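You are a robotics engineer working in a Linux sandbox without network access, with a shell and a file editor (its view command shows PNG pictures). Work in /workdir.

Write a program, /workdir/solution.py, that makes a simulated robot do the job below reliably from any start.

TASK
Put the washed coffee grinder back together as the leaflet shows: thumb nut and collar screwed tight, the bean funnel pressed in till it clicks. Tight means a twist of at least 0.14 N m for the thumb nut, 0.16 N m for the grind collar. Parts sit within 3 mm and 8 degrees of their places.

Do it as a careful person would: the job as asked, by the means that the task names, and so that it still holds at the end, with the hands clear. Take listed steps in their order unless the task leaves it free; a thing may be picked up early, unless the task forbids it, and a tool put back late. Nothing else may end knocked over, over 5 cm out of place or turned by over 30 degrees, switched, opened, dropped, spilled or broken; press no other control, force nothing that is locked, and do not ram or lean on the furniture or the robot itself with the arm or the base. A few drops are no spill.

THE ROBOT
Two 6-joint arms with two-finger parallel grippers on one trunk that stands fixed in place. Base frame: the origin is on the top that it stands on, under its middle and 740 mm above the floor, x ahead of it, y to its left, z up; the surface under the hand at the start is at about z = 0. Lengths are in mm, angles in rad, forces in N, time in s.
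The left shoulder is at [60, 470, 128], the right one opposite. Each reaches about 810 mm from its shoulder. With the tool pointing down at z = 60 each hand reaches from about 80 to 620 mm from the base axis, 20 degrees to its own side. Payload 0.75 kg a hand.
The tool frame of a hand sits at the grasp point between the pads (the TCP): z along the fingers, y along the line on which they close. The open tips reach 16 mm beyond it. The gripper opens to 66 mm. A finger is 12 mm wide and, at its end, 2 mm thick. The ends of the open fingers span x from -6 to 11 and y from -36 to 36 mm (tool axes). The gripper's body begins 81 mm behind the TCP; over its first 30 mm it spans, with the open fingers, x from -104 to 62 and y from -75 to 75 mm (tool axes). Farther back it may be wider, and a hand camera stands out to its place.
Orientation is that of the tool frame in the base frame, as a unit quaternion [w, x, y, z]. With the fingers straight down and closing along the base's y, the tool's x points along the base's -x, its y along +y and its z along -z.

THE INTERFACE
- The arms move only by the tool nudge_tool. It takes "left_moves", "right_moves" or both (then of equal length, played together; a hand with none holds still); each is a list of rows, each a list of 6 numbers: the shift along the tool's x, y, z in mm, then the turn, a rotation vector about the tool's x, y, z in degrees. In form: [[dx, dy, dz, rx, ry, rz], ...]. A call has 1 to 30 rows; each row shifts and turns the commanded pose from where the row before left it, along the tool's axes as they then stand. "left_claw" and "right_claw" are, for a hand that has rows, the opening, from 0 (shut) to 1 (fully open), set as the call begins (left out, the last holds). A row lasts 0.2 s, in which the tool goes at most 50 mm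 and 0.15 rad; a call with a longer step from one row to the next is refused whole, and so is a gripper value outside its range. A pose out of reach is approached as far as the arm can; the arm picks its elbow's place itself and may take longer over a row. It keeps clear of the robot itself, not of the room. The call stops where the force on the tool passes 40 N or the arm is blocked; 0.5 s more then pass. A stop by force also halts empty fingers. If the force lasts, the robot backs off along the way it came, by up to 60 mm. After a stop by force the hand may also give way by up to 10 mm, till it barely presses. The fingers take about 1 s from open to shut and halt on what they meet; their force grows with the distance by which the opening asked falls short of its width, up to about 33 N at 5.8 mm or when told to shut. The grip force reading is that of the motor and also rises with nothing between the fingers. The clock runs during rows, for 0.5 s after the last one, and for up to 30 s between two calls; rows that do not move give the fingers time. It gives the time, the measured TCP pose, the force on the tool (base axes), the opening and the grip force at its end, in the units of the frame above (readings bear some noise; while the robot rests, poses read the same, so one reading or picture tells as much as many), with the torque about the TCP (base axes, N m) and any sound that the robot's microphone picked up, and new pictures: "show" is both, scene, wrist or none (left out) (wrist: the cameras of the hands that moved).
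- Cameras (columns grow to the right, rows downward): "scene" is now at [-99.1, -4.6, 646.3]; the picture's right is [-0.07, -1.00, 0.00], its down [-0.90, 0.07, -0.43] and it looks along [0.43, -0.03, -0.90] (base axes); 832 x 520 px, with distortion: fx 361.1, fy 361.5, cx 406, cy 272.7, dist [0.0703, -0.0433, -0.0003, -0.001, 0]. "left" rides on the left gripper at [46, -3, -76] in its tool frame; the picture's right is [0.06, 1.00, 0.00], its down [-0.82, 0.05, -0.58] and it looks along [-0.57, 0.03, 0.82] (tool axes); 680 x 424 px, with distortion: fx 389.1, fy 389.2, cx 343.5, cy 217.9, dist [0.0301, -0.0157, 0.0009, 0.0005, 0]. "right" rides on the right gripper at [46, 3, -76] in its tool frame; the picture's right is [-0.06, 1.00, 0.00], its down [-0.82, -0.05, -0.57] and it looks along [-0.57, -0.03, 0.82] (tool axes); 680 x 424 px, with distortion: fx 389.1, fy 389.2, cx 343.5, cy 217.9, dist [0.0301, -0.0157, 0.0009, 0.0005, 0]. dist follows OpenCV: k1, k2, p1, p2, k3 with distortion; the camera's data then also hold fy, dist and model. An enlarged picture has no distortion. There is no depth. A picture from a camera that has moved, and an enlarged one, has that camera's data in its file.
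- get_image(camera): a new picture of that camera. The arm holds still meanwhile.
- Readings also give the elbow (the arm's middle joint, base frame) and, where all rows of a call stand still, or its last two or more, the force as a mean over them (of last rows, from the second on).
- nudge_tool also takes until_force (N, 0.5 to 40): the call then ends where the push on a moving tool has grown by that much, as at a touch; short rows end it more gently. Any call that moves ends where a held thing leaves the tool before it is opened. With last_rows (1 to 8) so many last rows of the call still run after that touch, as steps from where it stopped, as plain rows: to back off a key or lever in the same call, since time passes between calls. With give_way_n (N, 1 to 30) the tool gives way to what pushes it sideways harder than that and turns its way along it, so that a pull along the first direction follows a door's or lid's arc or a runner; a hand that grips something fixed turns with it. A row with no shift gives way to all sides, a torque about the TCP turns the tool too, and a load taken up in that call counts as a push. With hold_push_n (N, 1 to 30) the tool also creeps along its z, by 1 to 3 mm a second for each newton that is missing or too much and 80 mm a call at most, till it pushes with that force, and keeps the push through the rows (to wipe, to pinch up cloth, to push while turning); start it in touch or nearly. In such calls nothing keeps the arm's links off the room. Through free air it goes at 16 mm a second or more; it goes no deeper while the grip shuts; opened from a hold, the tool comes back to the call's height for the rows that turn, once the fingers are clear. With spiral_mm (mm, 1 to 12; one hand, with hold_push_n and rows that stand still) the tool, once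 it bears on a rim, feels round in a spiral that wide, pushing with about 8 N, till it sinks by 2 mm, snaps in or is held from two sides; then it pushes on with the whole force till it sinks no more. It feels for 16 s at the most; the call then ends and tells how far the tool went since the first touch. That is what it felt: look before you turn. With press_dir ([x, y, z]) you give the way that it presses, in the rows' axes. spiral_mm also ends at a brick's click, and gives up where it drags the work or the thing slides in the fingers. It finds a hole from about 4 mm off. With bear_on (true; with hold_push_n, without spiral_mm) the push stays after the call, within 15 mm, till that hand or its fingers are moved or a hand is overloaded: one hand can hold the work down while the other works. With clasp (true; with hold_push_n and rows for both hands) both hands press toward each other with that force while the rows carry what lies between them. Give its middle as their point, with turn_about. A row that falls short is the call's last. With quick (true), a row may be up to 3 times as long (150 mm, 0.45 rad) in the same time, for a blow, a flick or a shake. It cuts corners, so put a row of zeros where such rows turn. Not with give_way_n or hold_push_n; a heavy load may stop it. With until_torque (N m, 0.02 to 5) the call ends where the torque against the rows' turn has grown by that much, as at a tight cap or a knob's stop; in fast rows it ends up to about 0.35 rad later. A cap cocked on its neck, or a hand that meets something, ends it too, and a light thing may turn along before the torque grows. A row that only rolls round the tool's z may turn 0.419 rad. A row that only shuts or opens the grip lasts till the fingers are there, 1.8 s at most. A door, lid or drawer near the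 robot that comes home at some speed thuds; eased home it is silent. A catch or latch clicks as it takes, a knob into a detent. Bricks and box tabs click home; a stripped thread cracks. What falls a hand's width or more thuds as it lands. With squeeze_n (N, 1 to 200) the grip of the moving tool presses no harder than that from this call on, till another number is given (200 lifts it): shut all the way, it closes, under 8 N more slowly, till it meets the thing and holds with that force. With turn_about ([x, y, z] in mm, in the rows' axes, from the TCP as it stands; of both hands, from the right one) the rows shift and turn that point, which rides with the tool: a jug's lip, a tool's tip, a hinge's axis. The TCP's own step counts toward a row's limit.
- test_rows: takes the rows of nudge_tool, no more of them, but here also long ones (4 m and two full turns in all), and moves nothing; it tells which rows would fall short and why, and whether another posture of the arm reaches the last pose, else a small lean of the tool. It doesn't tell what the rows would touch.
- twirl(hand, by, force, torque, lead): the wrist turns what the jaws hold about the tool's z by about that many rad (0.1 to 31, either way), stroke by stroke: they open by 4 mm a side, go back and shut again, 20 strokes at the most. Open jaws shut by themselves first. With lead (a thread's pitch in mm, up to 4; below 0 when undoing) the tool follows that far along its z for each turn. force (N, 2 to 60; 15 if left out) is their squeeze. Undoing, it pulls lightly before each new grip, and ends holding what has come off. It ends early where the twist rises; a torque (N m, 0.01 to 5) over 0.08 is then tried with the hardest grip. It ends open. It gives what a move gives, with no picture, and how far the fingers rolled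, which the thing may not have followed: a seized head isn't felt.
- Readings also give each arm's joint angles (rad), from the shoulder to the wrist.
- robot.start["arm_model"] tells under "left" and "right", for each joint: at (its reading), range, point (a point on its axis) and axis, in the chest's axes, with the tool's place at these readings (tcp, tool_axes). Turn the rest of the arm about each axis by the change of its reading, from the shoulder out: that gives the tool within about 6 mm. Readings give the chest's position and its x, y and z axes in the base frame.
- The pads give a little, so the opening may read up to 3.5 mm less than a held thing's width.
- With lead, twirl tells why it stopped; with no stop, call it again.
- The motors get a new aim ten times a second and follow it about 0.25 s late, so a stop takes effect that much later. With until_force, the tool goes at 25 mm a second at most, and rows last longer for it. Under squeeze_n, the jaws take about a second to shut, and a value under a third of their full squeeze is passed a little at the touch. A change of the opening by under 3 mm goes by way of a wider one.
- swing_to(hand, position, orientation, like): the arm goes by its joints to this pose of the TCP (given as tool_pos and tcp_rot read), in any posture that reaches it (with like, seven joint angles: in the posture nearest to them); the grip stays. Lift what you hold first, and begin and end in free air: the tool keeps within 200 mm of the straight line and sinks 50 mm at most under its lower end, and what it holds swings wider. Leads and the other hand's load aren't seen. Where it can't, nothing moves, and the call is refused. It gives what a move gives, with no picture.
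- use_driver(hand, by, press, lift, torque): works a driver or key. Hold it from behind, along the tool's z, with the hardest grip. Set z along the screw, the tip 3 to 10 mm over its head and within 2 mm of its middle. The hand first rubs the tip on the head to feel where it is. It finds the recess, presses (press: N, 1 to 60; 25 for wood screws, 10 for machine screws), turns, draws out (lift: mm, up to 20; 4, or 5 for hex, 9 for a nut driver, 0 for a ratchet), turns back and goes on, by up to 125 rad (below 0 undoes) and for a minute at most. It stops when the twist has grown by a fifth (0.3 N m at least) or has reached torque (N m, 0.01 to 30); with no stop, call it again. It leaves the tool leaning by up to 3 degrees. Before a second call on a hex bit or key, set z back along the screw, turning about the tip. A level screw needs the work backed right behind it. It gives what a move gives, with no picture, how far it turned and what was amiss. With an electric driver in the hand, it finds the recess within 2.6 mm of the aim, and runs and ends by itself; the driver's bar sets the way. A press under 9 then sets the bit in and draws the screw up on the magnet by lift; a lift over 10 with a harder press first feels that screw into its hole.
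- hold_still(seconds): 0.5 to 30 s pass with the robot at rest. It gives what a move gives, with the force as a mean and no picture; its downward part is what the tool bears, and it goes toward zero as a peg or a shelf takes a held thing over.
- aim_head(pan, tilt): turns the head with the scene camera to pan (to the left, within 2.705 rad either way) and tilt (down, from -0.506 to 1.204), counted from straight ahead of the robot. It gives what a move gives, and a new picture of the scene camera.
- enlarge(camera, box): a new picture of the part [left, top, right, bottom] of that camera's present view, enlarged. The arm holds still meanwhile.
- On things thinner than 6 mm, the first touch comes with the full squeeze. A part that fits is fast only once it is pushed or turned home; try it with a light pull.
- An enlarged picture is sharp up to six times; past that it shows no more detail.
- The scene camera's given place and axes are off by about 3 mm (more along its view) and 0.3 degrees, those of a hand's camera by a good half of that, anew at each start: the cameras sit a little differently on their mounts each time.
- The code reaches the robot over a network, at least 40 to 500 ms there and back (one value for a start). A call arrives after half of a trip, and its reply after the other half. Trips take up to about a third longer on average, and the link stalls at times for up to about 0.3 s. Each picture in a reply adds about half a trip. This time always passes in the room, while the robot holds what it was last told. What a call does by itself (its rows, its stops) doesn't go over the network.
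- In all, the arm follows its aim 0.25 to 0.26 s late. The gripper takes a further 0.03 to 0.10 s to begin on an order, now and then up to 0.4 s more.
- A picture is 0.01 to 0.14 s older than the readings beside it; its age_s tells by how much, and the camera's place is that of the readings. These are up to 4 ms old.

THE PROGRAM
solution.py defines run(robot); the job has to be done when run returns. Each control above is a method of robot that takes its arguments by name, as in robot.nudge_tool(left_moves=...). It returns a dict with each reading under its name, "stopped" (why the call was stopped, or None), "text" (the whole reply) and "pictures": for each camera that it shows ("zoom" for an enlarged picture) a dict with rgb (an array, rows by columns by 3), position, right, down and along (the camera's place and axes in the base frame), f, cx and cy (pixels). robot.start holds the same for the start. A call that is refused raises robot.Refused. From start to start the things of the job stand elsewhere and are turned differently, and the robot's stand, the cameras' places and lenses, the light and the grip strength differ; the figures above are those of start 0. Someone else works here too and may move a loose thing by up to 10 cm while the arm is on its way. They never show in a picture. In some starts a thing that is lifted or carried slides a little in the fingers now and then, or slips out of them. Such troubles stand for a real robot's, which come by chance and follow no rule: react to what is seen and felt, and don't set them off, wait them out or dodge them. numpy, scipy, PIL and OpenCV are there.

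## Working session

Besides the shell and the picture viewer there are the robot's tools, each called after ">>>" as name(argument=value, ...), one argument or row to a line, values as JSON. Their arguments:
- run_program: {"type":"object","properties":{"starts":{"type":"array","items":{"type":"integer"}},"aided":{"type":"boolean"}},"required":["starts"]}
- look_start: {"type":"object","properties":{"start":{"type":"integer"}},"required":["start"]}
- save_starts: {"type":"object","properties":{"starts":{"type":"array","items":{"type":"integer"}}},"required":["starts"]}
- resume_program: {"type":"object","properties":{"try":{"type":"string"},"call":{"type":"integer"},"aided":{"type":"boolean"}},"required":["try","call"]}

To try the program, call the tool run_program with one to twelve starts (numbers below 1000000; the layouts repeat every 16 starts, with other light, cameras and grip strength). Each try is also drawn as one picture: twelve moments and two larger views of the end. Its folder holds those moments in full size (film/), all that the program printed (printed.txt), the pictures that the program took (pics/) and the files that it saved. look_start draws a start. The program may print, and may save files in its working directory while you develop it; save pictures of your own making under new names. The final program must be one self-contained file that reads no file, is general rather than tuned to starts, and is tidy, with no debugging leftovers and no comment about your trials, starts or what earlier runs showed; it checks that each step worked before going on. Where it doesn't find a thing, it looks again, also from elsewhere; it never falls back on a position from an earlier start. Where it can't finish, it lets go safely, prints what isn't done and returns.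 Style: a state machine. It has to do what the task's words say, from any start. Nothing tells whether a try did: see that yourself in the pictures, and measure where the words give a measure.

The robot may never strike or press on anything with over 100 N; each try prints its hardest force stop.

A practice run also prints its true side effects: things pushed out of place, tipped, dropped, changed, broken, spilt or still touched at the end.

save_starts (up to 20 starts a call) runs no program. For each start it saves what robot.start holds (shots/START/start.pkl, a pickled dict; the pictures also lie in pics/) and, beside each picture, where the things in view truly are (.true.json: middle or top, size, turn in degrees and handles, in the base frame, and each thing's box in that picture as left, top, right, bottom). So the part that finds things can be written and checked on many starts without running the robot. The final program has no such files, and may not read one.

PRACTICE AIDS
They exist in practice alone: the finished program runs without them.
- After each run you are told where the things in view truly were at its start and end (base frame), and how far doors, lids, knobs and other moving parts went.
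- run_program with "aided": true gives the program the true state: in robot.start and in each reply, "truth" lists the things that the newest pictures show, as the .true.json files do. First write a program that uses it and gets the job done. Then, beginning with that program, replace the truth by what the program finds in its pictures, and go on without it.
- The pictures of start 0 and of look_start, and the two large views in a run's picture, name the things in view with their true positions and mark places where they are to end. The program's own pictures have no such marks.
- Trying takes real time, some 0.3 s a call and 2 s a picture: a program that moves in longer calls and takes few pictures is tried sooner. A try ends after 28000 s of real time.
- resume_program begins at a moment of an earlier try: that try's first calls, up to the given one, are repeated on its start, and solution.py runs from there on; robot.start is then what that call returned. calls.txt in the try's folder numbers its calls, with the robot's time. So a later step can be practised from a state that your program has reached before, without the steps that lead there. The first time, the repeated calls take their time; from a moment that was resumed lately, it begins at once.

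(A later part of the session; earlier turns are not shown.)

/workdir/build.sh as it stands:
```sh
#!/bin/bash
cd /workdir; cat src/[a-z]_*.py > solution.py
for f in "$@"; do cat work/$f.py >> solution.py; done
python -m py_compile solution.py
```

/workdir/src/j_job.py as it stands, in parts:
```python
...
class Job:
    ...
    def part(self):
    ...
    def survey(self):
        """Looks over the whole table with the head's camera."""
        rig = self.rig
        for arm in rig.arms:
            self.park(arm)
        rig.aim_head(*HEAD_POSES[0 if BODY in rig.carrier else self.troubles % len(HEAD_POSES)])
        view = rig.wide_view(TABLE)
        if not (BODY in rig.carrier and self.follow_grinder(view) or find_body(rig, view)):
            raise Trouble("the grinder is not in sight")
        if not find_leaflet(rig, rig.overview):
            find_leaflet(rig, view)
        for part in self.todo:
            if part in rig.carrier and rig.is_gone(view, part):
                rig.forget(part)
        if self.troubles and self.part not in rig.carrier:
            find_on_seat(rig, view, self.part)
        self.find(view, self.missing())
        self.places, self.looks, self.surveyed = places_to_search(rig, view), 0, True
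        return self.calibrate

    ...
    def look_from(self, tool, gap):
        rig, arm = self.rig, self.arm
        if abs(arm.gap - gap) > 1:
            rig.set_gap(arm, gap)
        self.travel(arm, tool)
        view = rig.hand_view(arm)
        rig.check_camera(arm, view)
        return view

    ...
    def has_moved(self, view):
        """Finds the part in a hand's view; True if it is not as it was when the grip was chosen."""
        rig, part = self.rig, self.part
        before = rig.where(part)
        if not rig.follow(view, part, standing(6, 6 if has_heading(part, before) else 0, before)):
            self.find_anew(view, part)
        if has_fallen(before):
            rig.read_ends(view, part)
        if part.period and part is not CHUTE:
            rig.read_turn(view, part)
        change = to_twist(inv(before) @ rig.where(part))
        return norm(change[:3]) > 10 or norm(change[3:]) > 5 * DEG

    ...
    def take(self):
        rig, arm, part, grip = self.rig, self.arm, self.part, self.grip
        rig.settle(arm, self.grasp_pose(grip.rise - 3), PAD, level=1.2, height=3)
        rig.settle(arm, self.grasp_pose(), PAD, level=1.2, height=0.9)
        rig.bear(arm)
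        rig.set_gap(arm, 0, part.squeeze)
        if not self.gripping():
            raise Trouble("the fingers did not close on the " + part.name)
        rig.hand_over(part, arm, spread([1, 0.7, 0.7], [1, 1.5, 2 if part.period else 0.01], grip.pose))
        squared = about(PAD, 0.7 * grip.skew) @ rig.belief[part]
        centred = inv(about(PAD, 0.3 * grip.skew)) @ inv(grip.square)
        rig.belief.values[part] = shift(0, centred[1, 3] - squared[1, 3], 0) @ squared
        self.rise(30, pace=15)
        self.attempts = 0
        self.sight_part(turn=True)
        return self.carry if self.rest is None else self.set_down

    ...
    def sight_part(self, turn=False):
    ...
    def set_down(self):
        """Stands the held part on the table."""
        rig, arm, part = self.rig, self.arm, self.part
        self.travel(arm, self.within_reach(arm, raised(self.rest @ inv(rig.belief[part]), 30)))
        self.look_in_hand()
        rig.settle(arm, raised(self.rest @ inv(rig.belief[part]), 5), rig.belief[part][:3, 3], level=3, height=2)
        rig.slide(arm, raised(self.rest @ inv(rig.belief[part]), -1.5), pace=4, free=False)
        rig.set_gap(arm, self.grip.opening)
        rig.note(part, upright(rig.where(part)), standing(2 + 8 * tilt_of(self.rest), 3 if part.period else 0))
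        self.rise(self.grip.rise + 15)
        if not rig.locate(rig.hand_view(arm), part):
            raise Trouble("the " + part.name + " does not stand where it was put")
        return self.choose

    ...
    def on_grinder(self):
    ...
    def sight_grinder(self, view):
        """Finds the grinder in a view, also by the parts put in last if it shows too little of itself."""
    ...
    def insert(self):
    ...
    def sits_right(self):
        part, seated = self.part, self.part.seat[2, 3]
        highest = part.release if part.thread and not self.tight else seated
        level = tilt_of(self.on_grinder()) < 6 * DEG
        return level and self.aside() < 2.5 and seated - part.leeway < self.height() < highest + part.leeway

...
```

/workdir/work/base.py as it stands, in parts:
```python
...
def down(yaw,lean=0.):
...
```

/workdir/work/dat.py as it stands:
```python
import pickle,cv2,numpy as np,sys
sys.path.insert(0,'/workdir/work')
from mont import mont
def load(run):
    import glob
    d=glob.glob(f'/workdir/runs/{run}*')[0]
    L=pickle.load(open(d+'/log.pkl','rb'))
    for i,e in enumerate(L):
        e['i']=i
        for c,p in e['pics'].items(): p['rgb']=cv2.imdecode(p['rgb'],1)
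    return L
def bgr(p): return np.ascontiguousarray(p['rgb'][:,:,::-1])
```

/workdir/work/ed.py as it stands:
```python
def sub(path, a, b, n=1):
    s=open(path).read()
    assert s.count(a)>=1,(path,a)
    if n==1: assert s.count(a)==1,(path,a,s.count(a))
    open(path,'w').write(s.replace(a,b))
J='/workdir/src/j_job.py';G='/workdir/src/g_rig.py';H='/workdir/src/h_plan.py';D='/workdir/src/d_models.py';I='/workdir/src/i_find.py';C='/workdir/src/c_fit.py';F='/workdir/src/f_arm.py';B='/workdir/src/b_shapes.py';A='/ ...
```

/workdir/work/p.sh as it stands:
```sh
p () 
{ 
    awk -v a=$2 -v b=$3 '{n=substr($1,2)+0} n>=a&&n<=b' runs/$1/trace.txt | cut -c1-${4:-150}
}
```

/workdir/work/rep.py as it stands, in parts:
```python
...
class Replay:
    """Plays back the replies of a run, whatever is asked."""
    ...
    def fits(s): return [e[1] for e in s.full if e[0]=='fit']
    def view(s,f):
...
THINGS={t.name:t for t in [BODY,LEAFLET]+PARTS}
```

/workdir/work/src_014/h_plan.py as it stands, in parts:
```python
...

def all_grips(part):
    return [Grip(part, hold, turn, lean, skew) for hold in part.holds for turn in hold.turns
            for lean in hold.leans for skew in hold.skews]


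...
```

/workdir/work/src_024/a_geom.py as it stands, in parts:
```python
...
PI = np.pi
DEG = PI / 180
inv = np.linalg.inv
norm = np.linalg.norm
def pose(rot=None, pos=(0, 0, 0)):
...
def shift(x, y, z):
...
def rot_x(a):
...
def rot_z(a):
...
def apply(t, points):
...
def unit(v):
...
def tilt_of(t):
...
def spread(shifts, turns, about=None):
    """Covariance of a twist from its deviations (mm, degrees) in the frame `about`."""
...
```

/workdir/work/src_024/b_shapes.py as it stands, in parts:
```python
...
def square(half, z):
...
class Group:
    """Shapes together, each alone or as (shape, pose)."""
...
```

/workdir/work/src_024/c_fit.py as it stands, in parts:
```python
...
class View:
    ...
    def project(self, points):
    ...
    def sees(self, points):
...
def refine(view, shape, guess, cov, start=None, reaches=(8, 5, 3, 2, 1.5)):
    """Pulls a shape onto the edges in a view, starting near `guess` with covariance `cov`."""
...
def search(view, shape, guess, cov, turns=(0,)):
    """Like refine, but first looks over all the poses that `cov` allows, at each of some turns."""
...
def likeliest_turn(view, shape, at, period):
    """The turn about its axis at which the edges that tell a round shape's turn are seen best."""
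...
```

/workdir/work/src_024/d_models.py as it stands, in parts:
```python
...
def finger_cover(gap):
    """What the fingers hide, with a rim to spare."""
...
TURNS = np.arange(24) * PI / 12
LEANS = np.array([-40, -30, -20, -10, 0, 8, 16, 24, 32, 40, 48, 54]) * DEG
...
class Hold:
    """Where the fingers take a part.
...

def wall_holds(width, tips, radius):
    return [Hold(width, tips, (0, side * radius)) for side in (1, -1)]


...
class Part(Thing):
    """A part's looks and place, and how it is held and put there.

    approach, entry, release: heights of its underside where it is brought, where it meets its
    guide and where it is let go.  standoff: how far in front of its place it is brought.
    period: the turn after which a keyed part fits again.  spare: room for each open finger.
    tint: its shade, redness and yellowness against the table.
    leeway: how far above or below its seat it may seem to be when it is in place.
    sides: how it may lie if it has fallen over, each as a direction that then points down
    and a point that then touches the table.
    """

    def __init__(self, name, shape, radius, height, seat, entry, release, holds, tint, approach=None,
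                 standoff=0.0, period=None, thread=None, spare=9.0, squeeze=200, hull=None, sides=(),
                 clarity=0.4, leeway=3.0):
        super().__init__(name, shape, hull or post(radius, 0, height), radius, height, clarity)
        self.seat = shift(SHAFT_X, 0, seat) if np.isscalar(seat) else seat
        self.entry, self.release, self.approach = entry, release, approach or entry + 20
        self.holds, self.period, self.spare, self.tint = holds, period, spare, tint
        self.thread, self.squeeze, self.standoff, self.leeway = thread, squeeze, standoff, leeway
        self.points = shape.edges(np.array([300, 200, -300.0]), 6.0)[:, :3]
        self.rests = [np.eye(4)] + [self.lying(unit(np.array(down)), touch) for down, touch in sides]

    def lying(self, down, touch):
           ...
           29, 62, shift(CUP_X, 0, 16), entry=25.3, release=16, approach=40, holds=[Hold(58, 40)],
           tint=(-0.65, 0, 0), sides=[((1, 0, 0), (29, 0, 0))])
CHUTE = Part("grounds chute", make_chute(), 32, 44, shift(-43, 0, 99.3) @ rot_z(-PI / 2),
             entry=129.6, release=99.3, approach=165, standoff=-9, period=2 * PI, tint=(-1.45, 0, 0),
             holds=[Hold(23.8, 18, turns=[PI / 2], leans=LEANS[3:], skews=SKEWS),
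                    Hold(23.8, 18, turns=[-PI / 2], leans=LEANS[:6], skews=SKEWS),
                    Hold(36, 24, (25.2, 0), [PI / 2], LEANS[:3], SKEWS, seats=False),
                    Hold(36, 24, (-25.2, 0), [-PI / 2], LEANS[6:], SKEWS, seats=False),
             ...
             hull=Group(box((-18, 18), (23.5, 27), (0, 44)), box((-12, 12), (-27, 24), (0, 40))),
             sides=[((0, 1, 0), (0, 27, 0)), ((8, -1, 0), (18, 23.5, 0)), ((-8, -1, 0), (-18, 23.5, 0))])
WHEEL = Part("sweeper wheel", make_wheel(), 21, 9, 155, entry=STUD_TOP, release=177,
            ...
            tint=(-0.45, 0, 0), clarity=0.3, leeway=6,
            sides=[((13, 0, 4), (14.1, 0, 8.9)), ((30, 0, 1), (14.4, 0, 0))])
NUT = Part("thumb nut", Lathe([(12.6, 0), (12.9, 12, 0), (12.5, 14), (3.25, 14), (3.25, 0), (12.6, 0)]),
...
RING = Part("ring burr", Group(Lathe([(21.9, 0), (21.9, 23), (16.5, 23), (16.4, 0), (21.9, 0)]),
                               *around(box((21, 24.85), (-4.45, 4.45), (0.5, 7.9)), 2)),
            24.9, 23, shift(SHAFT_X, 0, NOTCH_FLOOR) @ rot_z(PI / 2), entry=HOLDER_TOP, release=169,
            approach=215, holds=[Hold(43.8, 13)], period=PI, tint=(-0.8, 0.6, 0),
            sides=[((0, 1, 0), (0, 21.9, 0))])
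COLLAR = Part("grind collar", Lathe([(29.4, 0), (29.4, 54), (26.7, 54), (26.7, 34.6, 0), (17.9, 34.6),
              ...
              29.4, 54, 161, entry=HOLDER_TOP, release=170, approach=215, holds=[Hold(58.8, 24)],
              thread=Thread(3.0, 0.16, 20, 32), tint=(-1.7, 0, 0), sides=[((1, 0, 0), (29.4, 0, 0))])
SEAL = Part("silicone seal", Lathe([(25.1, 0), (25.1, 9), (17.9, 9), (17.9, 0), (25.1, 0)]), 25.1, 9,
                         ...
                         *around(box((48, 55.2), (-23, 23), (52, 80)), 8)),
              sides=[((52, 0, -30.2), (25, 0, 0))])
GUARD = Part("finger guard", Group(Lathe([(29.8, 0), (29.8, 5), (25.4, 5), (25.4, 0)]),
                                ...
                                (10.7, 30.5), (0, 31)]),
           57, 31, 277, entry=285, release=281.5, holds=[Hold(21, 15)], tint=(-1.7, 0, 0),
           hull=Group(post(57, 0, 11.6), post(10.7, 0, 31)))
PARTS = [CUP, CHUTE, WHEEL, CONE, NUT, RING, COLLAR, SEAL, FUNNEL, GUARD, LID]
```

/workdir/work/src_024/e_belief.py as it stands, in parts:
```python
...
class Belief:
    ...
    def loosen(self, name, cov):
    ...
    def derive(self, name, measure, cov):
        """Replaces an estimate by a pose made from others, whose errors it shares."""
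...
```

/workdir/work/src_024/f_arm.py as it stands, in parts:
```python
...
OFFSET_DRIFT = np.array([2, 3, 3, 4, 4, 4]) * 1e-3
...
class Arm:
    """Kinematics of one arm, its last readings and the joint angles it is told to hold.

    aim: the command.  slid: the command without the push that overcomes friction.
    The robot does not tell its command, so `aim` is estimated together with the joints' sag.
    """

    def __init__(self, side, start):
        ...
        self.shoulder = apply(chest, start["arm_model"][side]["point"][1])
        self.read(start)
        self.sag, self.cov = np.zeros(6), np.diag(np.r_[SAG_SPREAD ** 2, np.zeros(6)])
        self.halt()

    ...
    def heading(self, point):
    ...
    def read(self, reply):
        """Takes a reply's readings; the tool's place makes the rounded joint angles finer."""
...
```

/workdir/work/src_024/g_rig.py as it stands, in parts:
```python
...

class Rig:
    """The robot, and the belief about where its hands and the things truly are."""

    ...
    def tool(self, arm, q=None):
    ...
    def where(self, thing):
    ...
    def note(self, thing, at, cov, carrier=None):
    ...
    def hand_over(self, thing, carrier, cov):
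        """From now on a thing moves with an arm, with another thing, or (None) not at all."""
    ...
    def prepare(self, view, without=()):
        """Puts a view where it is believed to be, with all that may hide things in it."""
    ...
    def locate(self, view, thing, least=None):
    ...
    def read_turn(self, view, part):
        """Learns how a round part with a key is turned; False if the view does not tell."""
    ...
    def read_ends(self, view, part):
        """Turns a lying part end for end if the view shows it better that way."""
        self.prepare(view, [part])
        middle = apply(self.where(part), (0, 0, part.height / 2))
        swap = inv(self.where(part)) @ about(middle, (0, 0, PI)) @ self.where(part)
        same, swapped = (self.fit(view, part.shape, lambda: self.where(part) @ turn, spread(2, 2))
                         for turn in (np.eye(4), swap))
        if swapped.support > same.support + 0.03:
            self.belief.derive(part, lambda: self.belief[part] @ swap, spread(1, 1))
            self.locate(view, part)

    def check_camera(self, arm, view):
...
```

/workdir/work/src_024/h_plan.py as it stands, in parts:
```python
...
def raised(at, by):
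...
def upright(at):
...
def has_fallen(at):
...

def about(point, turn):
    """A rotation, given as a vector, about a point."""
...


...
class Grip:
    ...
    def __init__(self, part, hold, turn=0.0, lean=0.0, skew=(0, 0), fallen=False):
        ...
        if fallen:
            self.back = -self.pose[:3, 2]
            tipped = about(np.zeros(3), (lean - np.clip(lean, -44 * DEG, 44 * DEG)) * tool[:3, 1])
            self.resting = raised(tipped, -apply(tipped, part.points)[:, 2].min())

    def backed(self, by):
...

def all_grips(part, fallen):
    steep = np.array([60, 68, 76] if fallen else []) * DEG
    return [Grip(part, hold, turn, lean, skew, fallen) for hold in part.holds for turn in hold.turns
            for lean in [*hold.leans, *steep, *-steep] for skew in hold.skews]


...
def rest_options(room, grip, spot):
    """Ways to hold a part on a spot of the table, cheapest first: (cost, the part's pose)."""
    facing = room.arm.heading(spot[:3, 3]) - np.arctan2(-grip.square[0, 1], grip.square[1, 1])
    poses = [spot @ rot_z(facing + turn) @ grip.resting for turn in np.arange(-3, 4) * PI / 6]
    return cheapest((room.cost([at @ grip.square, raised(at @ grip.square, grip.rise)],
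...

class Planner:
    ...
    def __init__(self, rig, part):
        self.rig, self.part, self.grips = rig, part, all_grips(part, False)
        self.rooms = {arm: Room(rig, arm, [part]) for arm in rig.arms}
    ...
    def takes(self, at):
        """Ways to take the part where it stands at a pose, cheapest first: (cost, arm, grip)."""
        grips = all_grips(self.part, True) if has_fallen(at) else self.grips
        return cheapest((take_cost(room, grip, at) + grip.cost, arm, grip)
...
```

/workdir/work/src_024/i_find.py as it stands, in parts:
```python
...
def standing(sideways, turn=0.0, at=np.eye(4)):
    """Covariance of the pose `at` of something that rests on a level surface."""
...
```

```bash
cd /workdir && source work/p.sh; p 022_start74 268 330 170 | grep -v "fit grinder"; cat work/vis.py | head -60; cat work/rep.py | head -60; cat work/sh.py
```

```text
#268 566s    roll -1.59 True tilt 1.0 screwed 5.95 twist 0.22 gap 22.2
#269 568s    gap 37 -> 37.2 0.0 z 198.7
#271 570s -- check
#272 573s    fit thumb nut  0.62 n76 s0 [-0.   0.   0.3 -0.   0.   0. ]
#272 573s    fit thumb nut wide 0.77 n77 s0 [ 0.5  0.5  2.5 -0.4 -0.4  0. ]
#272 573s    seated thumb nut [0.5 0.4 2.5] tilt 0.6
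#272 573s    TRUTH thumb nut [-0.1  0. ] [187.0, 201.0] yaw 101.0 tilt 0 | body [325.0, 40.0, 99.0] -90.0 0
#272 573s -- tick_off
#272 573s -- choose
#272 573s ===== ring burr left at [341.2 223.7  -0. ] tilt 0 lean 16 skew [0. 0. 0.] rest None
#272 573s -- approach
#273 577s    gap 61.8 -> 61.4 0.1 z 235.6
#275 584s    fit ring burr  0.74 n129 s0 [ 0.9 -1.2  0.2 -0.1 -0.   0. ]
#275 584s    fit ring burr wide 0.74 n129 s0 [ 1.  -1.2 -0.  -0.   0.   0.1]
#275 584s    fit ring burr  0.80 n128 s0 [-0.  -0.1 -0.2  0.  -0.  -1.1]
#275 584s    fit grind collar  0.00 n0 s0 [ 0.  0.  0.  0. -0. -0.]
#275 584s    fit silicone seal  0.93 n60 s0 [-0.4  0.1  0.2  0.   0.   0.1]
#275 584s ===== ring burr left at [341.2 223.7  -0. ] tilt 0 lean 16 skew [0. 0. 0.] rest None
#275 584s -- hover
#277 589s    fit ring burr  0.74 n202 s0 [-0.2 -0.6  0.1  0.   0.  -0.2]
#277 589s    fit ring burr wide 0.74 n202 s0 [-0.2 -0.6  0.1 -0.   0.  -0.2]
#277 589s -- take
#280 595s    bear 0 z 30.4 F [0.7, -0.9, -1.2] M [0.08, 0.04, -0.05] gap 61.4
#281 597s    gap 0 -> 42.8 32.5 z 30.5
#283 600s    fit ring burr  0.79 n223 s0 [ 0.1 -0.3  0.3  0.2  0.   0.1]
#283 600s    fit ring burr wide 0.80 n223 s0 [ 0.1 -0.3  0.3  0.2  0.   0.1]
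#283 600s -- carry
#285 607s    !! {'stopped': 'stopped in row 10 (left hand): the held thing left the tool; the commanded pose is now the measured one'}
#285 607s TROUBLE carry a part slipped out of the fingers
#285 607s    TRUTH ring burr [-46.1 210. ] [0.0, 23.0] yaw -26.0 tilt 180 | body [325.0, 40.0, 99.0] -90.0 0
#285 607s -- recover
#286 609s    gap 51.8 -> 52.1 0.0 z 206.2
#287 611s -- choose
#287 611s -- survey
#295 616s    fit grind collar  0.72 n148 s0 [-0.1  0.   0.  -0.  -0.   0. ]
#295 616s    fit silicone seal  0.98 n75 s0 [-0. -0.  0.  0. -0.  0.]
#295 616s    fit bean funnel  0.54 n367 s0 [ 0. -0. -0.  0.  0. -0.]
#295 616s    fit finger guard  0.79 n164 s0 [-0. -0. -0. -0. -0.  0.]
#295 616s    fit funnel lid  0.78 n115 s0 [ 0. -0. -0.  0.  0. -0.]
#295 616s    fit ring burr  0.58 n50 s5 [ -0.2   1.2 -15.1  -3.8  -0.5  -0. ]
#295 616s    fit ring burr  0.79 n78 s0 [ 0.   0.  -0.  -0.   0.   0.2]
#295 616s    missing [] True
#295 616s -- calibrate
#295 616s -- seek
#295 616s -- choose
#295 616s ===== ring burr left at [309.7 252.2  -0. ] tilt 0 lean 16 skew [0. 0. 0.] rest None
#295 616s -- approach
#296 645s    gap 61.8 -> 62.1 0.1 z 295.2
#298 649s    fit ring burr  0.75 n116 s0 [-0.6 -0.3 -0.9 -0.   0.1 -0. ]
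#298 649s    fit ring burr wide 0.75 n116 s0 [-0.6 -0.3 -0.9  0.1  0.1 -0. ]
#298 649s    turn unclear
#298 649s    fit grind collar  0.73 n117 s0 [ 0.3 -0.4  0.1 -0.   0.   0.2]
#298 649s    fit silicone seal  0.94 n81 s0 [-0.3  0.3  0.6  0.1 -0.   0.1]
#298 649s -- hover
#300 654s    fit ring burr  0.75 n197 s1 [ 0.6  0.4  0.9  0.  -0.   0. ]
#300 654s    fit ring burr wide 0.75 n197 s0 [ 0.6  0.4  0.9 -0.1 -0.1  0. ]
#300 654s    turn unclear
#300 654s -- take
#307 666s    bear 0 z 29.8 F [-0.3, -0.1, -1.3] M [-0.01, 0.0, 0.04] gap 62.1
#308 668s    gap 0 -> 42.6 32.7 z 30.0
#310 671s    fit ring burr  0.63 n234 s1 [ 0.9 -0.   0.4 -0.2 -0.1 -0.9]
#310 671s    fit ring burr wide 0.64 n236 s0 [ 0.9 -0.   0.4 -0.2 -0.1 -1. ]
#310 671s    turn unclear
#310 671s -- carry
#313 684s -- align
#314 685s    fit ring burr  0.71 n235 s1 [-0.2  0.   0.3 -0.  -0.  -0.1]
#314 685s    fit ring burr wide 0.73 n234 s0 [-0.3 -0.   0.6 -0.  -0.1  1.5]
#314 685s    fit thumb nut  0.61 n12 s0 [-0.1  0.2 -0.3  0.2  0.2  0. ]
#314 685s    fit cone burr  0.87 n14 s0 [ 0.1 -0.  -0.1 -0.  -0.  -0. ]
#314 685s    sighted [  1.3   0.5 214.2] doubt 0.52
#314 685s    TRUTH ring burr [1.9 0. ] [214.0, 237.0] yaw -114.0 tilt 180 | body [325.0, 40.0, 99.0] -90.0 0
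#316 689s    fit ring burr  0.68 n217 s0 [-0.  0.  0. -0.  0. -0.]
#316 689s    fit ring burr wide 0.71 n215 s0 [-0.1 -0.   0.1 -0.  -0.  -1.2]
#316 689s    sighted [  0.6  -0.4 185.3] doubt 0.40
#316 689s    TRUTH ring burr [ 0.9 -1. ] [185.0, 209.0] yaw -114.0 tilt 180 | body [325.0, 40.0, 99.0] -90.0 0
#317 691s    aligned [  0.2  -0.2 180.8]
#317 691s -- insert
#318 693s    push 2 [  0.1   0.3 173.5] F [10.6, -13.1, 3.5] M [0.19, 0.15, -0.03] gap 42.6
#319 695s    push 2 [ -0.2   0.7 168.2] F [7.6, -10.4, 1.6] M [0.18, 0.12, -0.04] gap 42.6
#319 695s -- let_go
#320 696s    bear 0 z 197.5 F [3.3, -4.2, -0.4] M [0.05, -0.06, 0.0] gap 42.6
#321 698s    gap 53.8 -> 53.6 0.1 z 197.6
#322 700s -- check
#323 701s    fit ring burr  0.51 n116 s5 [ 0.7 -0.  -1.2 -0.2  1.4 -0. ]
#323 701s    fit ring burr wide 0.78 n107 s0 [ 0.7  0.  -3.6  0.2 -0.   0.1]
#323 701s TROUBLE check the ring burr does not sit right
#323 701s    TRUTH ring burr [-0.1  0. ] [164.0, 187.0] yaw -114.0 tilt 180 | body [325.0, 40.0, 99.0] -90.0 0
#323 701s -- recover
#324 703s    gap 53.6 -> 53.6 0.0 z 224.8
#325 706s -- choose
#325 706s -- survey
import sys,glob
sys.path.insert(0,'/workdir/work')
from dat import *
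_src=''.join(open(f).read() for f in sorted(glob.glob('/workdir/src/[a-z]_*.py')))
exec(compile(_src,'src','exec'))
np.set_printoptions(precision=2,suppress=True,linewidth=200)
def overlay(view,items,scale=1,gap=7,txt=None):
    im=np.ascontiguousarray(view.rgb[:,:,::-1])
    im=(255*(im/255.)**0.65).astype(np.uint8)
    if scale!=1: im=cv2.resize(im,None,fx=scale,fy=scale,interpolation=cv2.INTER_CUBIC)
    for k,(shape,at) in enumerate(items):
        e=visible_edges(view,shape,at,gap=gap,most=3000)
        if not len(e): continue
        px,_=drawn(view,e,at)
        for p in (px+0.5)*scale-0.5: cv2.circle(im,(int(p[0]*16),int(p[1]*16)),16,[(0,0,255),(255,0,0),(255,0,255),(0,255,255)][k%4],-1,cv2.LINE_AA,4)
    if txt: cv2.putText(im,txt,(5,22),0,.7,(0,255,255),2)
    return im
def tw(T):
    v=to_twist(T);return np.r_[v[:3],v[3:]/DEG]
def truth_pose(t): return shift(t['centre'][0],t['centre'][1],t['foot_top_z'][0])@rot_z(t['yaw']*DEG)
import json
def pic(path):
    d=json.load(open(path+'.json'));d['rgb']=cv2.imread(path+'.png')[:,:,::-1].copy();return d
from vis import *
import os
class Replay:
    """Plays back the replies of a run, whatever is asked."""
    class Refused(Exception): pass
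    def __init__(s,run):
        s.dir=glob.glob(f'/workdir/runs/{run}')[0];s.full=pickle.load(open(s.dir+'/log.pkl','rb'))
        s.log=[e for e in s.full if e[0] not in('fit','drive')];s.i=0
        s.files=sorted(glob.glob(s.dir+'/pics/*.png'));s.truth={}
        s.start=s.reply(0)
    def reply(s,i):
        r=dict(s.log[i][2]);r['pictures']={c:dict(p) for c,p in r['pictures'].items()}
        for c,p in r['pictures'].items():
            p['rgb']=s.picture(p['rgb'],c,i)
        for t in r.get('truth',[]): s.truth[t['name']]=t
        return r
    def picture(s,total,cam='',near=0):
        fs=sorted([f for f in s.files if f.endswith(cam+'.png')],key=lambda f:abs(int(os.path.basename(f).split('_')[0])-near))
        for f in fs:
            im=cv2.imread(f)[:,:,::-1]
            if int(im.sum())==total: return im.copy()
        raise KeyError(total)
    def __getattr__(s,name):
        def f(**k):
            s.i+=1
            while s.log[s.i][0]!=name: s.reply(s.i);s.i+=1
            return s.reply(s.i)
        return f
    def fits(s): return [e[1] for e in s.full if e[0]=='fit']
    def view(s,f):
        for name,k,r in s.log[:f['n']+1][::-1]:
            for c,p in (r.get('pictures',{}) if isinstance(r,dict) else {}).items():
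                if p['rgb']==f['sum']:
                    v=View({**p,'rgb':s.picture(f['sum'],c,f['n'])});v.pose=f['cam'];v.name=c;return v
def true_pose(t): return truth_pose(t)@rot_z(PI/2*(t['name'] in('leaflet','grinder body')))
THINGS={t.name:t for t in [BODY,LEAFLET]+PARTS}
from rep import *
# usage: sh.py run n [n...]  -> pics/o.png with the fits at these calls
R=Replay(sys.argv[1]);ims=[]
for n in map(int,sys.argv[2:]):
    F=[f for f in R.fits() if f['n']==n]
    for sm in dict.fromkeys(f['sum'] for f in F):
        G=[f for f in F if f['sum']==sm];v=R.view(G[-1]);best={}
        for f in G:
            if f['name']!='fingers' and (f['name'] not in best or f['support']>best[f['name']]['support']): best[f['name']]=f
        im=None
        for k,f in enumerate(best.values()):
            v.pose=f['cam'];o=overlay(v,[(Group(),np.eye(4))]*k+[(THINGS[f['name']].shape,f['pose'])],gap=9)
            base=overlay(v,[]);im=o if im is None else np.where((o!=base).any(2)[...,None],o,im)
        if im is not None:
            im=cv2.resize(im,(680,424));cv2.putText(im,str(n),(5,22),0,.7,(0,255,255),2);ims.append(im)
while len(ims)%2: ims.append(0*ims[0])
cv2.imwrite('/workdir/pics/o.png',np.vstack([np.hstack(ims[i:i+2]) for i in range(0,len(ims),2)]))
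```

```bash
cd /workdir && cat > work/t41.py <<'E'
import glob,re,collections,numpy as np
D=collections.defaultdict(list)
for f in sum([glob.glob(f'runs/{r}_*/trace.txt') for r in('018','019','022','024')],[]):
    L=open(f).read().split('\n')
    for i,l in enumerate(L):
        m=re.search(r'seated (\w+ \w+) \[(.*)\] tilt (\S+)',l)
        if m and any('tick_off' in x for x in L[i+1:i+3]): D[m[1]].append([*map(float,m[2].split()),float(m[3])])
for k,v in D.items():
    v=np.array(v);print('%-14s'%k,len(v),'aside max %.1f'%np.hypot(v[:,0],v[:,1]).max(),'z',np.sort(v[:,2])[[0,1,len(v)//2,-2,-1]],'tilt',np.sort(v[:,3])[[len(v)//2,-3,-2,-1]])
E
python work/t41.py
```

```text
dosing cup     48 aside max 1.9 z [-0.6 -0.2  0.2  0.6  0.8] tilt [0.2 0.5 0.6 0.8]
grounds chute  48 aside max 1.4 z [-0.8 -0.7 -0.4  0.2  0.3] tilt [0.7 2.6 2.7 2.9]
sweeper wheel  48 aside max 1.0 z [0.1 0.1 0.4 1.5 1.6] tilt [0.3 0.5 0.5 0.5]
cone burr      48 aside max 0.5 z [-0.3 -0.2 -0.   2.   2.1] tilt [0.1 0.9 1.  1.3]
thumb nut      47 aside max 0.6 z [-0.4 -0.3  0.3  2.2  2.5] tilt [0.2 2.2 2.2 2.5]
ring burr      47 aside max 1.5 z [-2.8 -1.3  0.2  0.6  1.2] tilt [0.3 0.6 0.8 1. ]
grind collar   47 aside max 1.5 z [0.4 0.6 0.9 1.8 1.8] tilt [0.3 0.5 0.5 0.5]
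silicone seal  47 aside max 2.1 z [-1.4 -0.3  0.2  0.9  1.3] tilt [0.2 1.2 2.5 3.2]
bean funnel    47 aside max 0.2 z [-0.4 -0.4 -0.   0.3  0.3] tilt [0.1 0.2 0.2 0.3]
finger guard   47 aside max 1.8 z [-1.3 -1.2 -0.1  0.9  1. ] tilt [0.2 0.6 0.7 0.9]
funnel lid     47 aside max 1.2 z [-0.7 -0.6  0.1  1.   2.8] tilt [0.2 0.4 0.5 4. ]
```

```bash
cd /workdir && PYTHONPATH=work python work/sh.py 022_start74 275 277 298 300 310 323
```

```text
Traceback (most recent call last):
  File "/workdir/work/sh.py", line 1, in <module>
    from rep import *
  File "/workdir/work/rep.py", line 1, in <module>
    from vis import *
  File "/workdir/work/vis.py", line 3, in <module>
    from dat import *
  File "/workdir/work/dat.py", line 1, in <module>
    import pickle,cv2,numpy as np,sys
ModuleNotFoundError: No module named 'cv2'
```

View /workdir/pics/o.png

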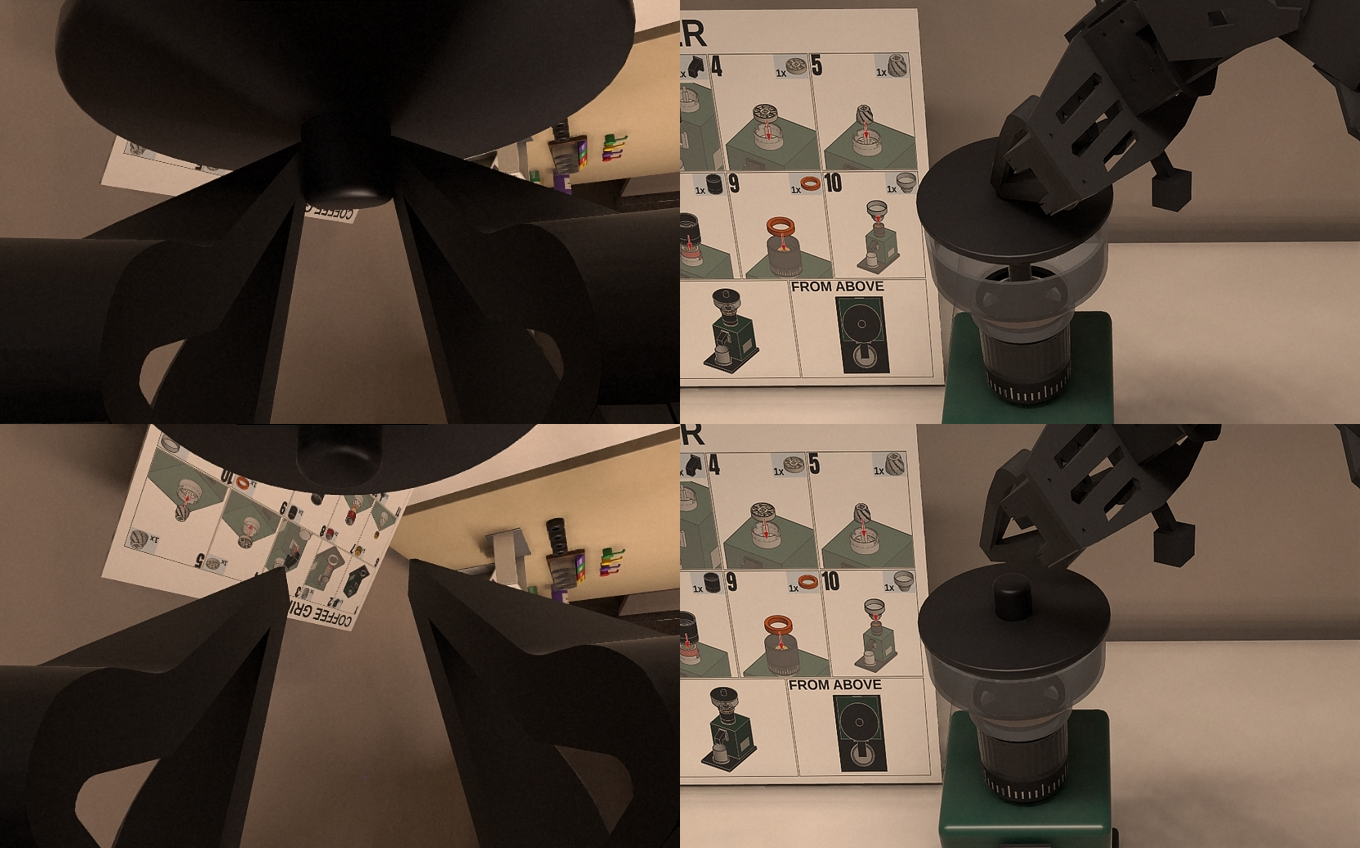

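View /workdir/pics/o.png

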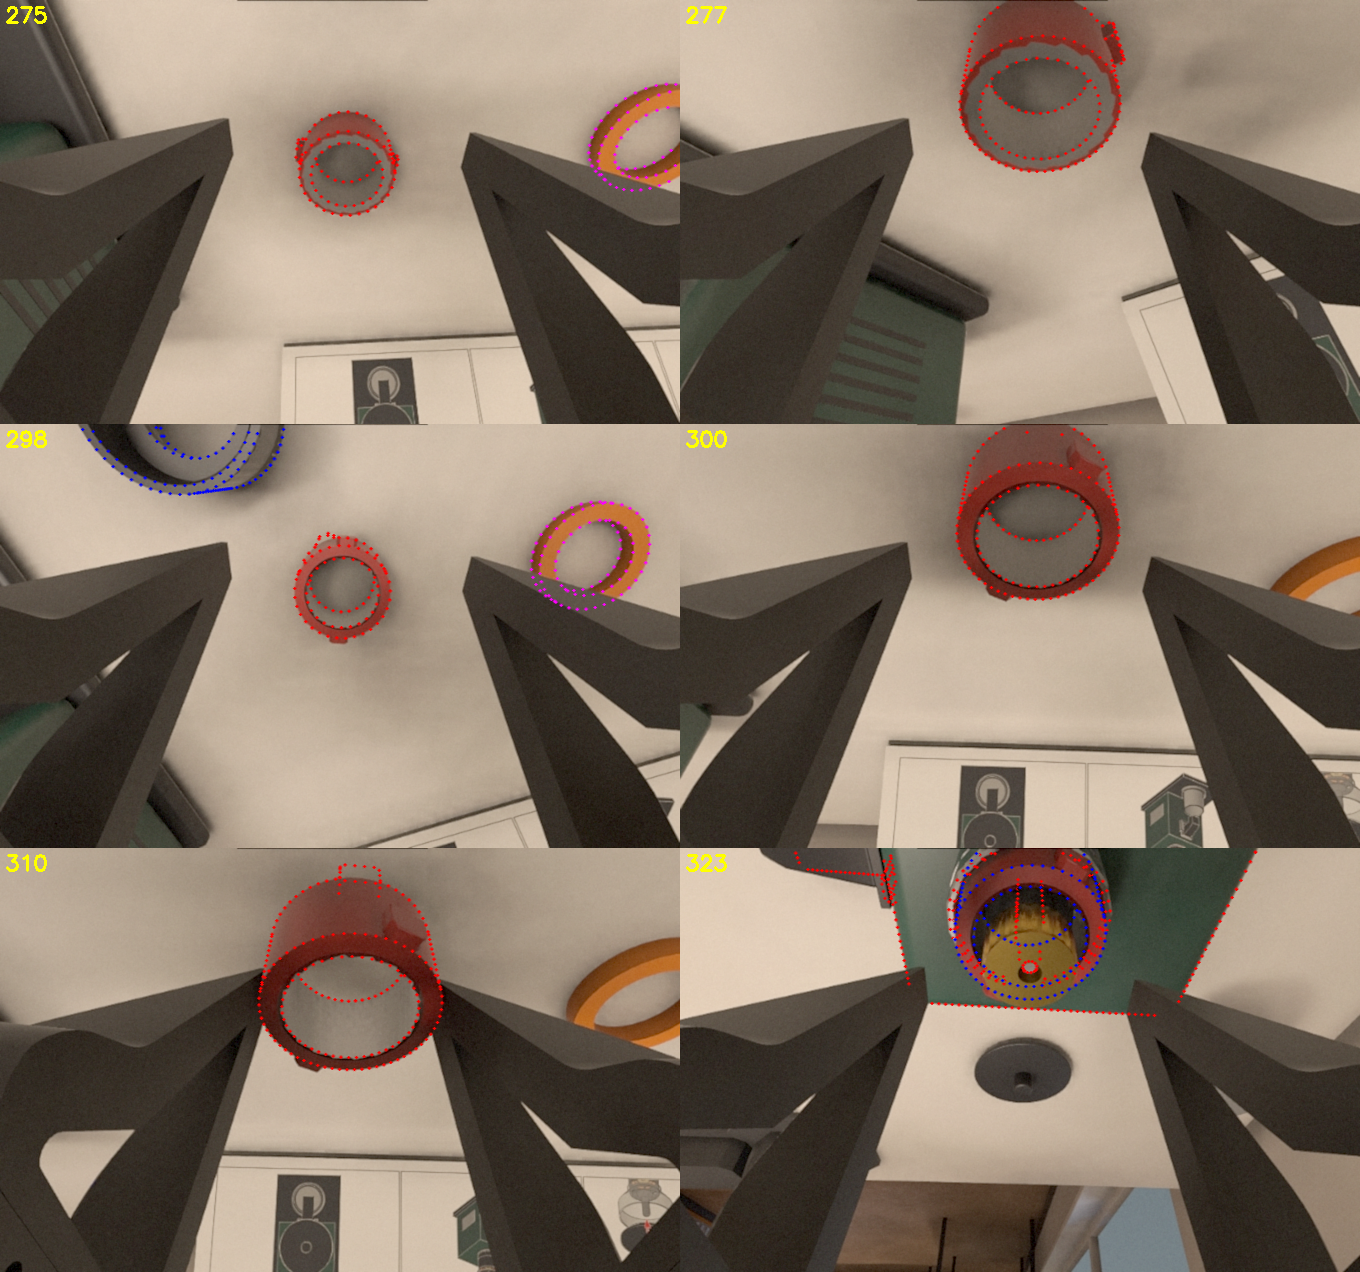

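```bash
cd /workdir && cat > /tmp/e1.py <<'E'
import sys;sys.path.insert(0,'/workdir/work')
from ed import *
# lid
sub(D,'holds=[Hold(21, 15)], tint','holds=[Hold(21, 15, leans=LEANS[:-2])], tint')
sub(J,'''        level = tilt_of(self.on_grinder()) < 6 * DEG
''','''        level = tilt_of(self.on_grinder()) < min(6 * DEG, 2.2 / part.radius)
''')
sub(J,'''        rig = self.rig
        seen = self.sight_grinder(self.sight_part())
        if not seen:
            rig.belief.loosen(self.arm.side, np.diag((4 * OFFSET_DRIFT) ** 2))
''','''        rig, arm = self.rig, self.arm
        seen = self.sight_grinder(self.sight_part())
        if not seen:
            rig.belief.loosen(arm.side, np.diag((4 * OFFSET_DRIFT) ** 2) * min(1, norm(arm.joints - arm.sighted)))
        arm.sighted = arm.joints
''')
sub(J,'''        rig.hand_over(part, arm, spread([1, 0.7, 0.7]''','''        arm.sighted = arm.joints
        rig.hand_over(part, arm, spread([1, 0.7, 0.7]''')
sub(F,'''    The robot does not tell its command, so `aim` is estimated together with the joints' sag.
''','''    The robot does not tell its command, so `aim` is estimated together with the joints' sag.
    sighted: the joint angles at which a held part's place was last made sure of.
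''')
sub(F,'''        self.read(start)
        self.sag,''','''        self.read(start)
        self.sighted = self.joints
        self.sag,''')
# upside down
sub(D,'''    and a point that then touches the table.
    """
''','''    and a point that then touches the table.  underhold: how it is taken when it is upside down.
    """
''')
sub(D,'''                 clarity=0.4, leeway=3.0):''','''                 underhold=None, clarity=0.4, leeway=3.0):''')
sub(D,'''        self.rests = [np.eye(4)] + [self.lying(unit(np.array(down)), touch) for down, touch in sides]
''','''        self.underhold, self.flip = underhold, shift(0, 0, height) @ rot_x(PI)
        self.rests = [np.eye(4)] + [self.lying(unit(np.array(down)), touch) for down, touch in sides]
        self.rests += [self.flip] if underhold and period != 2 * PI else []
''')
sub(D,'''def wall_holds(width, tips, radius):''','''def underhold(width, tips, turns=TURNS):
    return Hold(width, tips, turns=turns, leans=np.array([-50, -44, -38, 38, 44, 50, 56]) * DEG, seats=False)


def wall_holds(width, tips, radius):''')
sub(D,'''sides=[((1, 0, 0), (29, 0, 0))])''','''sides=[((1, 0, 0), (29, 0, 0))], underhold=underhold(58, 27))''')
sub(D,'''             sides=[((0, 1, 0), (0, 27, 0)), ((8, -1, 0), (18, 23.5, 0)), ((-8, -1, 0), (-18, 23.5, 0))])''',
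'''             sides=[((0, 1, 0), (0, 27, 0)), ((8, -1, 0), (18, 23.5, 0)), ((-8, -1, 0), (-18, 23.5, 0)),
                    ((0, -1, 0), (0, -27, 0)), ((0, -1, 4), (0, 23.5, 44))],
             underhold=underhold(23.8, 12, [PI / 2, -PI / 2]))''')
sub(D,'''((30, 0, 1), (14.4, 0, 0))])''','''((30, 0, 1), (14.4, 0, 0))], underhold=underhold(28.6, 9))''')
sub(D,'''sides=[((0, 1, 0), (0, 21.9, 0))])''','''sides=[((0, 1, 0), (0, 21.9, 0))], underhold=underhold(43.8, 4))''')
sub(D,'''tint=(-1.7, 0, 0), sides=[((1, 0, 0), (29.4, 0, 0))])''','''tint=(-1.7, 0, 0), sides=[((1, 0, 0), (29.4, 0, 0))],
              underhold=underhold(58.8, 22))''')
sub(D,'''sides=[((52, 0, -30.2), (25, 0, 0))])''','''sides=[((52, 0, -30.2), (25, 0, 0))], underhold=underhold(50, 66))''')
sub(H,'''def about(point, turn):''','''def is_upside_down(at):
    return tilt_of(at) > 145 * DEG


def about(point, turn):''')
sub(H,'''            tipped = about(np.zeros(3), (lean - np.clip(lean, -44 * DEG, 44 * DEG)) * tool[:3, 1])
            self.resting = raised(tipped, -apply(tipped, part.points)[:, 2].min())
''','''            self.resting = self.tipped(part, lean - np.clip(lean, -44 * DEG, 44 * DEG), np.eye(4))

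    def tipped(self, part, angle, start):
        """The part's pose on the table after a turn from `start` about the line on which the fingers close."""
        at = about(np.zeros(3), angle * (start @ self.square)[:3, 1]) @ start
        x, y, _ = apply(at, (0, 0, part.height / 2))
        return shift(-x, -y, -apply(at, part.points)[:, 2].min()) @ at
''')
sub(H,'''def all_grips(part, fallen):
    steep = np.array([60, 68, 76] if fallen else []) * DEG
''','''class Turnover(Grip):
    """A grip on a part that is upside down, with which it is laid on its side."""

    def __init__(self, part, turn, lean):
        super().__init__(part, part.underhold, turn, lean, fallen=True)
        self.square = self.pose = part.flip @ self.pose
        self.back = -self.pose[:3, 2]
        self.resting = self.tipped(part, np.sign(lean) * min(PI / 2, PI - tilt_of(part.rests[1])), part.flip)


def all_grips(part, at=np.eye(4)):
    """The grips for a part that rests at a pose."""
    if is_upside_down(at):
        return [Turnover(part, turn, lean) for turn in part.underhold.turns for lean in part.underhold.leans]
    fallen = has_fallen(at)
    steep = np.array([60, 68, 76] if fallen else []) * DEG
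''')
sub(H,'all_grips(part, False)','all_grips(part)')
sub(H,'all_grips(self.part, True) if has_fallen(at)','all_grips(self.part, at) if has_fallen(at)')
sub(H,'''    facing = room.arm.heading(spot[:3, 3]) - np.arctan2(-grip.square[0, 1], grip.square[1, 1])
''','''    across = (grip.resting @ grip.square)[:3, 1]
    facing = room.arm.heading(spot[:3, 3]) - np.arctan2(-across[0], across[1])
''')
sub(G,'''        """Turns a lying part end for end if the view shows it better that way."""
        self.prepare(view, [part])
        middle = apply(self.where(part), (0, 0, part.height / 2))
        swap = inv(self.where(part)) @ about(middle, (0, 0, PI)) @ self.where(part)
        same, swapped = (self.fit(view, part.shape, lambda: self.where(part) @ turn, spread(2, 2))
                         for turn in (np.eye(4), swap))
        if swapped.support > same.support + 0.03:
            self.belief.derive(part, lambda: self.belief[part] @ swap, spread(1, 1))
            self.locate(view, part)
''','''        """Turns a part end for end, as it lies or stands, if the view shows it better that way."""
        def support(change):
            fit = self.fit(view, part.shape, lambda: self.where(part) @ change, spread(2, 2))
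            if part.period:
                turn, _ = likeliest_turn(view, part.shape, fit.pose, part.period)
                fit = refine(view, part.shape, fit.pose @ rot_z(turn), spread(0.5, 1))
            return fit.support

        self.prepare(view, [part])
        at, swap = self.where(part), part.flip
        if has_fallen(at) and not is_upside_down(at):
            swap = inv(at) @ about(apply(at, (0, 0, part.height / 2)), (0, 0, PI)) @ at
        if support(swap) > support(np.eye(4)) + 0.03:
            self.belief.derive(part, lambda: self.belief[part] @ swap, spread(1, 1))
            self.locate(view, part)
''')
sub(J,'''        if has_fallen(before):
            rig.read_ends(view, part)
        if part.period and part is not CHUTE:
            rig.read_turn(view, part)
''','''        if part is not CHUTE:
            if has_fallen(rig.where(part)) or self.troubles and part.underhold and rig.carrier[part] is None:
                rig.read_ends(view, part)
            if part.period:
                rig.read_turn(view, part)
''')
sub(J,'''        rig.note(part, upright(rig.where(part)), standing(2 + 8 * tilt_of(self.rest), 3 if part.period else 0))
''','''        if has_fallen(self.rest):
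            rig.hand_over(part, None, standing(5, 5, self.rest))
        else:
            rig.note(part, upright(rig.where(part)), standing(2 + 8 * tilt_of(self.rest), 3 if part.period else 0))
''')
E
python /tmp/e1.py && ./build.sh dev && cat > work/t42.py <<'E'
# upright vs flipped support in logged hand views of standing parts
from rep import *
import collections
from multiprocessing import Pool
def one(run):
    R=Replay(run);out=[];done=set()
    for f in R.fits():
        p=THINGS.get(f['name'])
        if p not in PARTS or not p.underhold or p is CHUTE or f['name'] in f['held'] or abs(f['pose'][2,3])>5 or f['support']<.4 or (f['sum'],p) in done: continue
        done.add((f['sum'],p))
        v=R.view(f)
        if v is None or v.name not in('left','right'): continue
        px=v.project(f['pose'][:3,3])
        if abs(px[0]-340)>110: continue
        T,gap=f['tools'][v.name]
        v.blockers=[Group((finger_cover(gap),T))]+[Group((THINGS[n].shape,a)) for n,a in f['things'].items() if n!=p.name]
        def support(ch):
            fit=search(v,p.shape,f['pose']@ch,spread(2.1,2))
            if p.period:
                turn,_=likeliest_turn(v,p.shape,fit.pose,p.period)
                fit=refine(v,p.shape,fit.pose@rot_z(turn),spread(.5,1))
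            return fit.support
        out.append((p.name,run,f['n'],f['truth'].get(p.name,{}).get('tilt'),support(np.eye(4)),support(p.flip),norm(f['pose'][:3,3]-v.pose[:3,3])))
    return out
if __name__=='__main__':
    runs=['022_start74']+[os.path.basename(d) for d in sorted(glob.glob('/workdir/runs/024_*'))]
    D=collections.defaultdict(list)
    for o in Pool(2).imap(one,runs):
        for r in o: D[r[0],r[3]].append(r)
    for k,v in D.items():
        d=np.array([r[4]-r[5] for r in v]);print(k,len(v),np.sort(d)[:6],np.median(d),[(r[1],r[2],round(r[6])) for r in sorted(v,key=lambda r:r[4]-r[5])[:3]])
E
time python work/t42.py
```

```text
('dosing cup', 0) 29 [0.09 0.1  0.12 0.12 0.13 0.14] 0.18686739863173152 [('024_start87', 35, 214), ('024_start88', 23, 210), ('024_start89', 24, 209)]
('ring burr', 0) 53 [-0.01  0.05  0.07  0.08  0.08  0.08] 0.09802530409414201 [('022_start74', 52, 202), ('024_start86', 108, 176), ('024_start86', 331, 199)]
('cone burr', 0) 43 [0.27 0.28 0.28 0.28 0.29 0.3 ] 0.366707833479864 [('024_start88', 170, 129), ('024_start88', 168, 187), ('024_start86', 139, 146)]
('grind collar', 0) 52 [-0.   -0.    0.06  0.07  0.1   0.1 ] 0.18241834644075433 [('024_start91', 144, 273), ('024_start94', 159, 307), ('024_start86', 331, 350)]
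('ring burr', 180) 5 [-0.03  0.02  0.03  0.08  0.09] 0.03281106778077547 [('022_start74', 444, 258), ('022_start74', 442, 148), ('022_start74', 298, 202)]
('bean funnel', 0) 18 [0.33 0.35 0.36 0.36 0.38 0.39] 0.4077042469434885 [('024_start89', 431, 396), ('024_start88', 479, 239), ('024_start85', 37, 346)]
real	1m19.160s
user	2m15.109s
sys	0m2.230s
```

```bash
cd /workdir && cat > /tmp/e2.py <<'E'
import sys;sys.path.insert(0,'/workdir/work')
from ed import *
sub(G,'''        def support(change):
            fit = self.fit(view, part.shape, lambda: self.where(part) @ change, spread(2, 2))
            if part.period:
                turn, _ = likeliest_turn(view, part.shape, fit.pose, part.period)
                fit = refine(view, part.shape, fit.pose @ rot_z(turn), spread(0.5, 1))
            return fit.support
''','''        def support(change):
            return self.fit(view, part.shape, lambda: self.where(part) @ change, spread(2, 2)).support
''')
sub(G,'''        if support(swap) > support(np.eye(4)) + 0.03:
''','''        if shows_other_end(view, at) if part is RING else support(swap) > support(np.eye(4)) + 0.03:
''')
sub(G,'''class Rig:
''','''def shows_other_end(view, at):
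    """Whether the ring burr shows its red underside where a pose has its steel top, or the reverse."""
    toward = unit(apply(inv(at), view.pose[:3, 3]) - (0, 0, RING.height / 2))[2]
    face = apply(at, np.c_[18.6 * np.cos(TURNS), 18.6 * np.sin(TURNS), 0 * TURNS + RING.height * (toward > 0)])
    columns, rows = np.round(view.project(face[view.sees(face)])).astype(int).T
    if abs(toward) < 0.35 or len(rows) < 8:
        return False
    redness = np.log((view.rgb[..., 0] + 4.0) / (view.rgb[..., 1] + 4.0))
    return (np.median(redness[rows, columns]) > np.median(redness) + 0.3) == (toward > 0)


class Rig:
''')
E
python /tmp/e2.py && ./build.sh dev && cat > work/t43.py <<'E'
from rep import *
import collections
from multiprocessing import Pool
def one(run):
    R=Replay(run);out=[];done=set()
    for f in R.fits():
        p=THINGS.get(f['name'])
        if p is not RING or f['name'] in f['held'] or abs(f['pose'][2,3])>5 or f['support']<.4 or (f['sum'],p) in done: continue
        done.add((f['sum'],p))
        v=R.view(f)
        if v is None or v.name not in('left','right'): continue
        T,gap=f['tools'][v.name];view=v;at=f['pose']
        v.blockers=[Group((finger_cover(gap),T))]+[Group((THINGS[n].shape,a)) for n,a in f['things'].items() if n!=p.name]
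        face = apply(at, np.c_[18.6 * np.cos(TURNS), 18.6 * np.sin(TURNS), 0 * TURNS + RING.height])
        columns, rows = np.round(view.project(face[view.sees(face)])).astype(int).T
        if len(rows)<8: continue
        redness = np.log((view.rgb[..., 0] + 4.0) / (view.rgb[..., 1] + 4.0))
        out.append((run,f['n'],f['truth'].get(p.name,{}).get('tilt'),np.median(redness[rows, columns])-np.median(redness),shows_other_end(v,at)))
    return out
if __name__=='__main__':
    runs=[os.path.basename(d) for d in sorted(glob.glob('/workdir/runs/02[24]_*'))]
    D=collections.defaultdict(list)
    for o in Pool(2).imap(one,runs):
        for r in o: D[r[2]].append(r)
    for k,v in D.items():
        d=np.array([r[3] for r in v]);print(k,len(v),np.sort(d)[:6],np.sort(d)[-6:],sum(r[4] for r in v))
E
time python work/t43.py
```

```text
0 101 [-0.1  -0.08 -0.06 -0.06 -0.06 -0.05] [0.26 0.27 0.28 0.29 0.29 0.29] 0
180 5 [0.78 1.01 1.02 1.15 1.17] [0.78 1.01 1.02 1.15 1.17] 5
real	0m6.554s
user	0m8.263s
sys	0m0.440s
```

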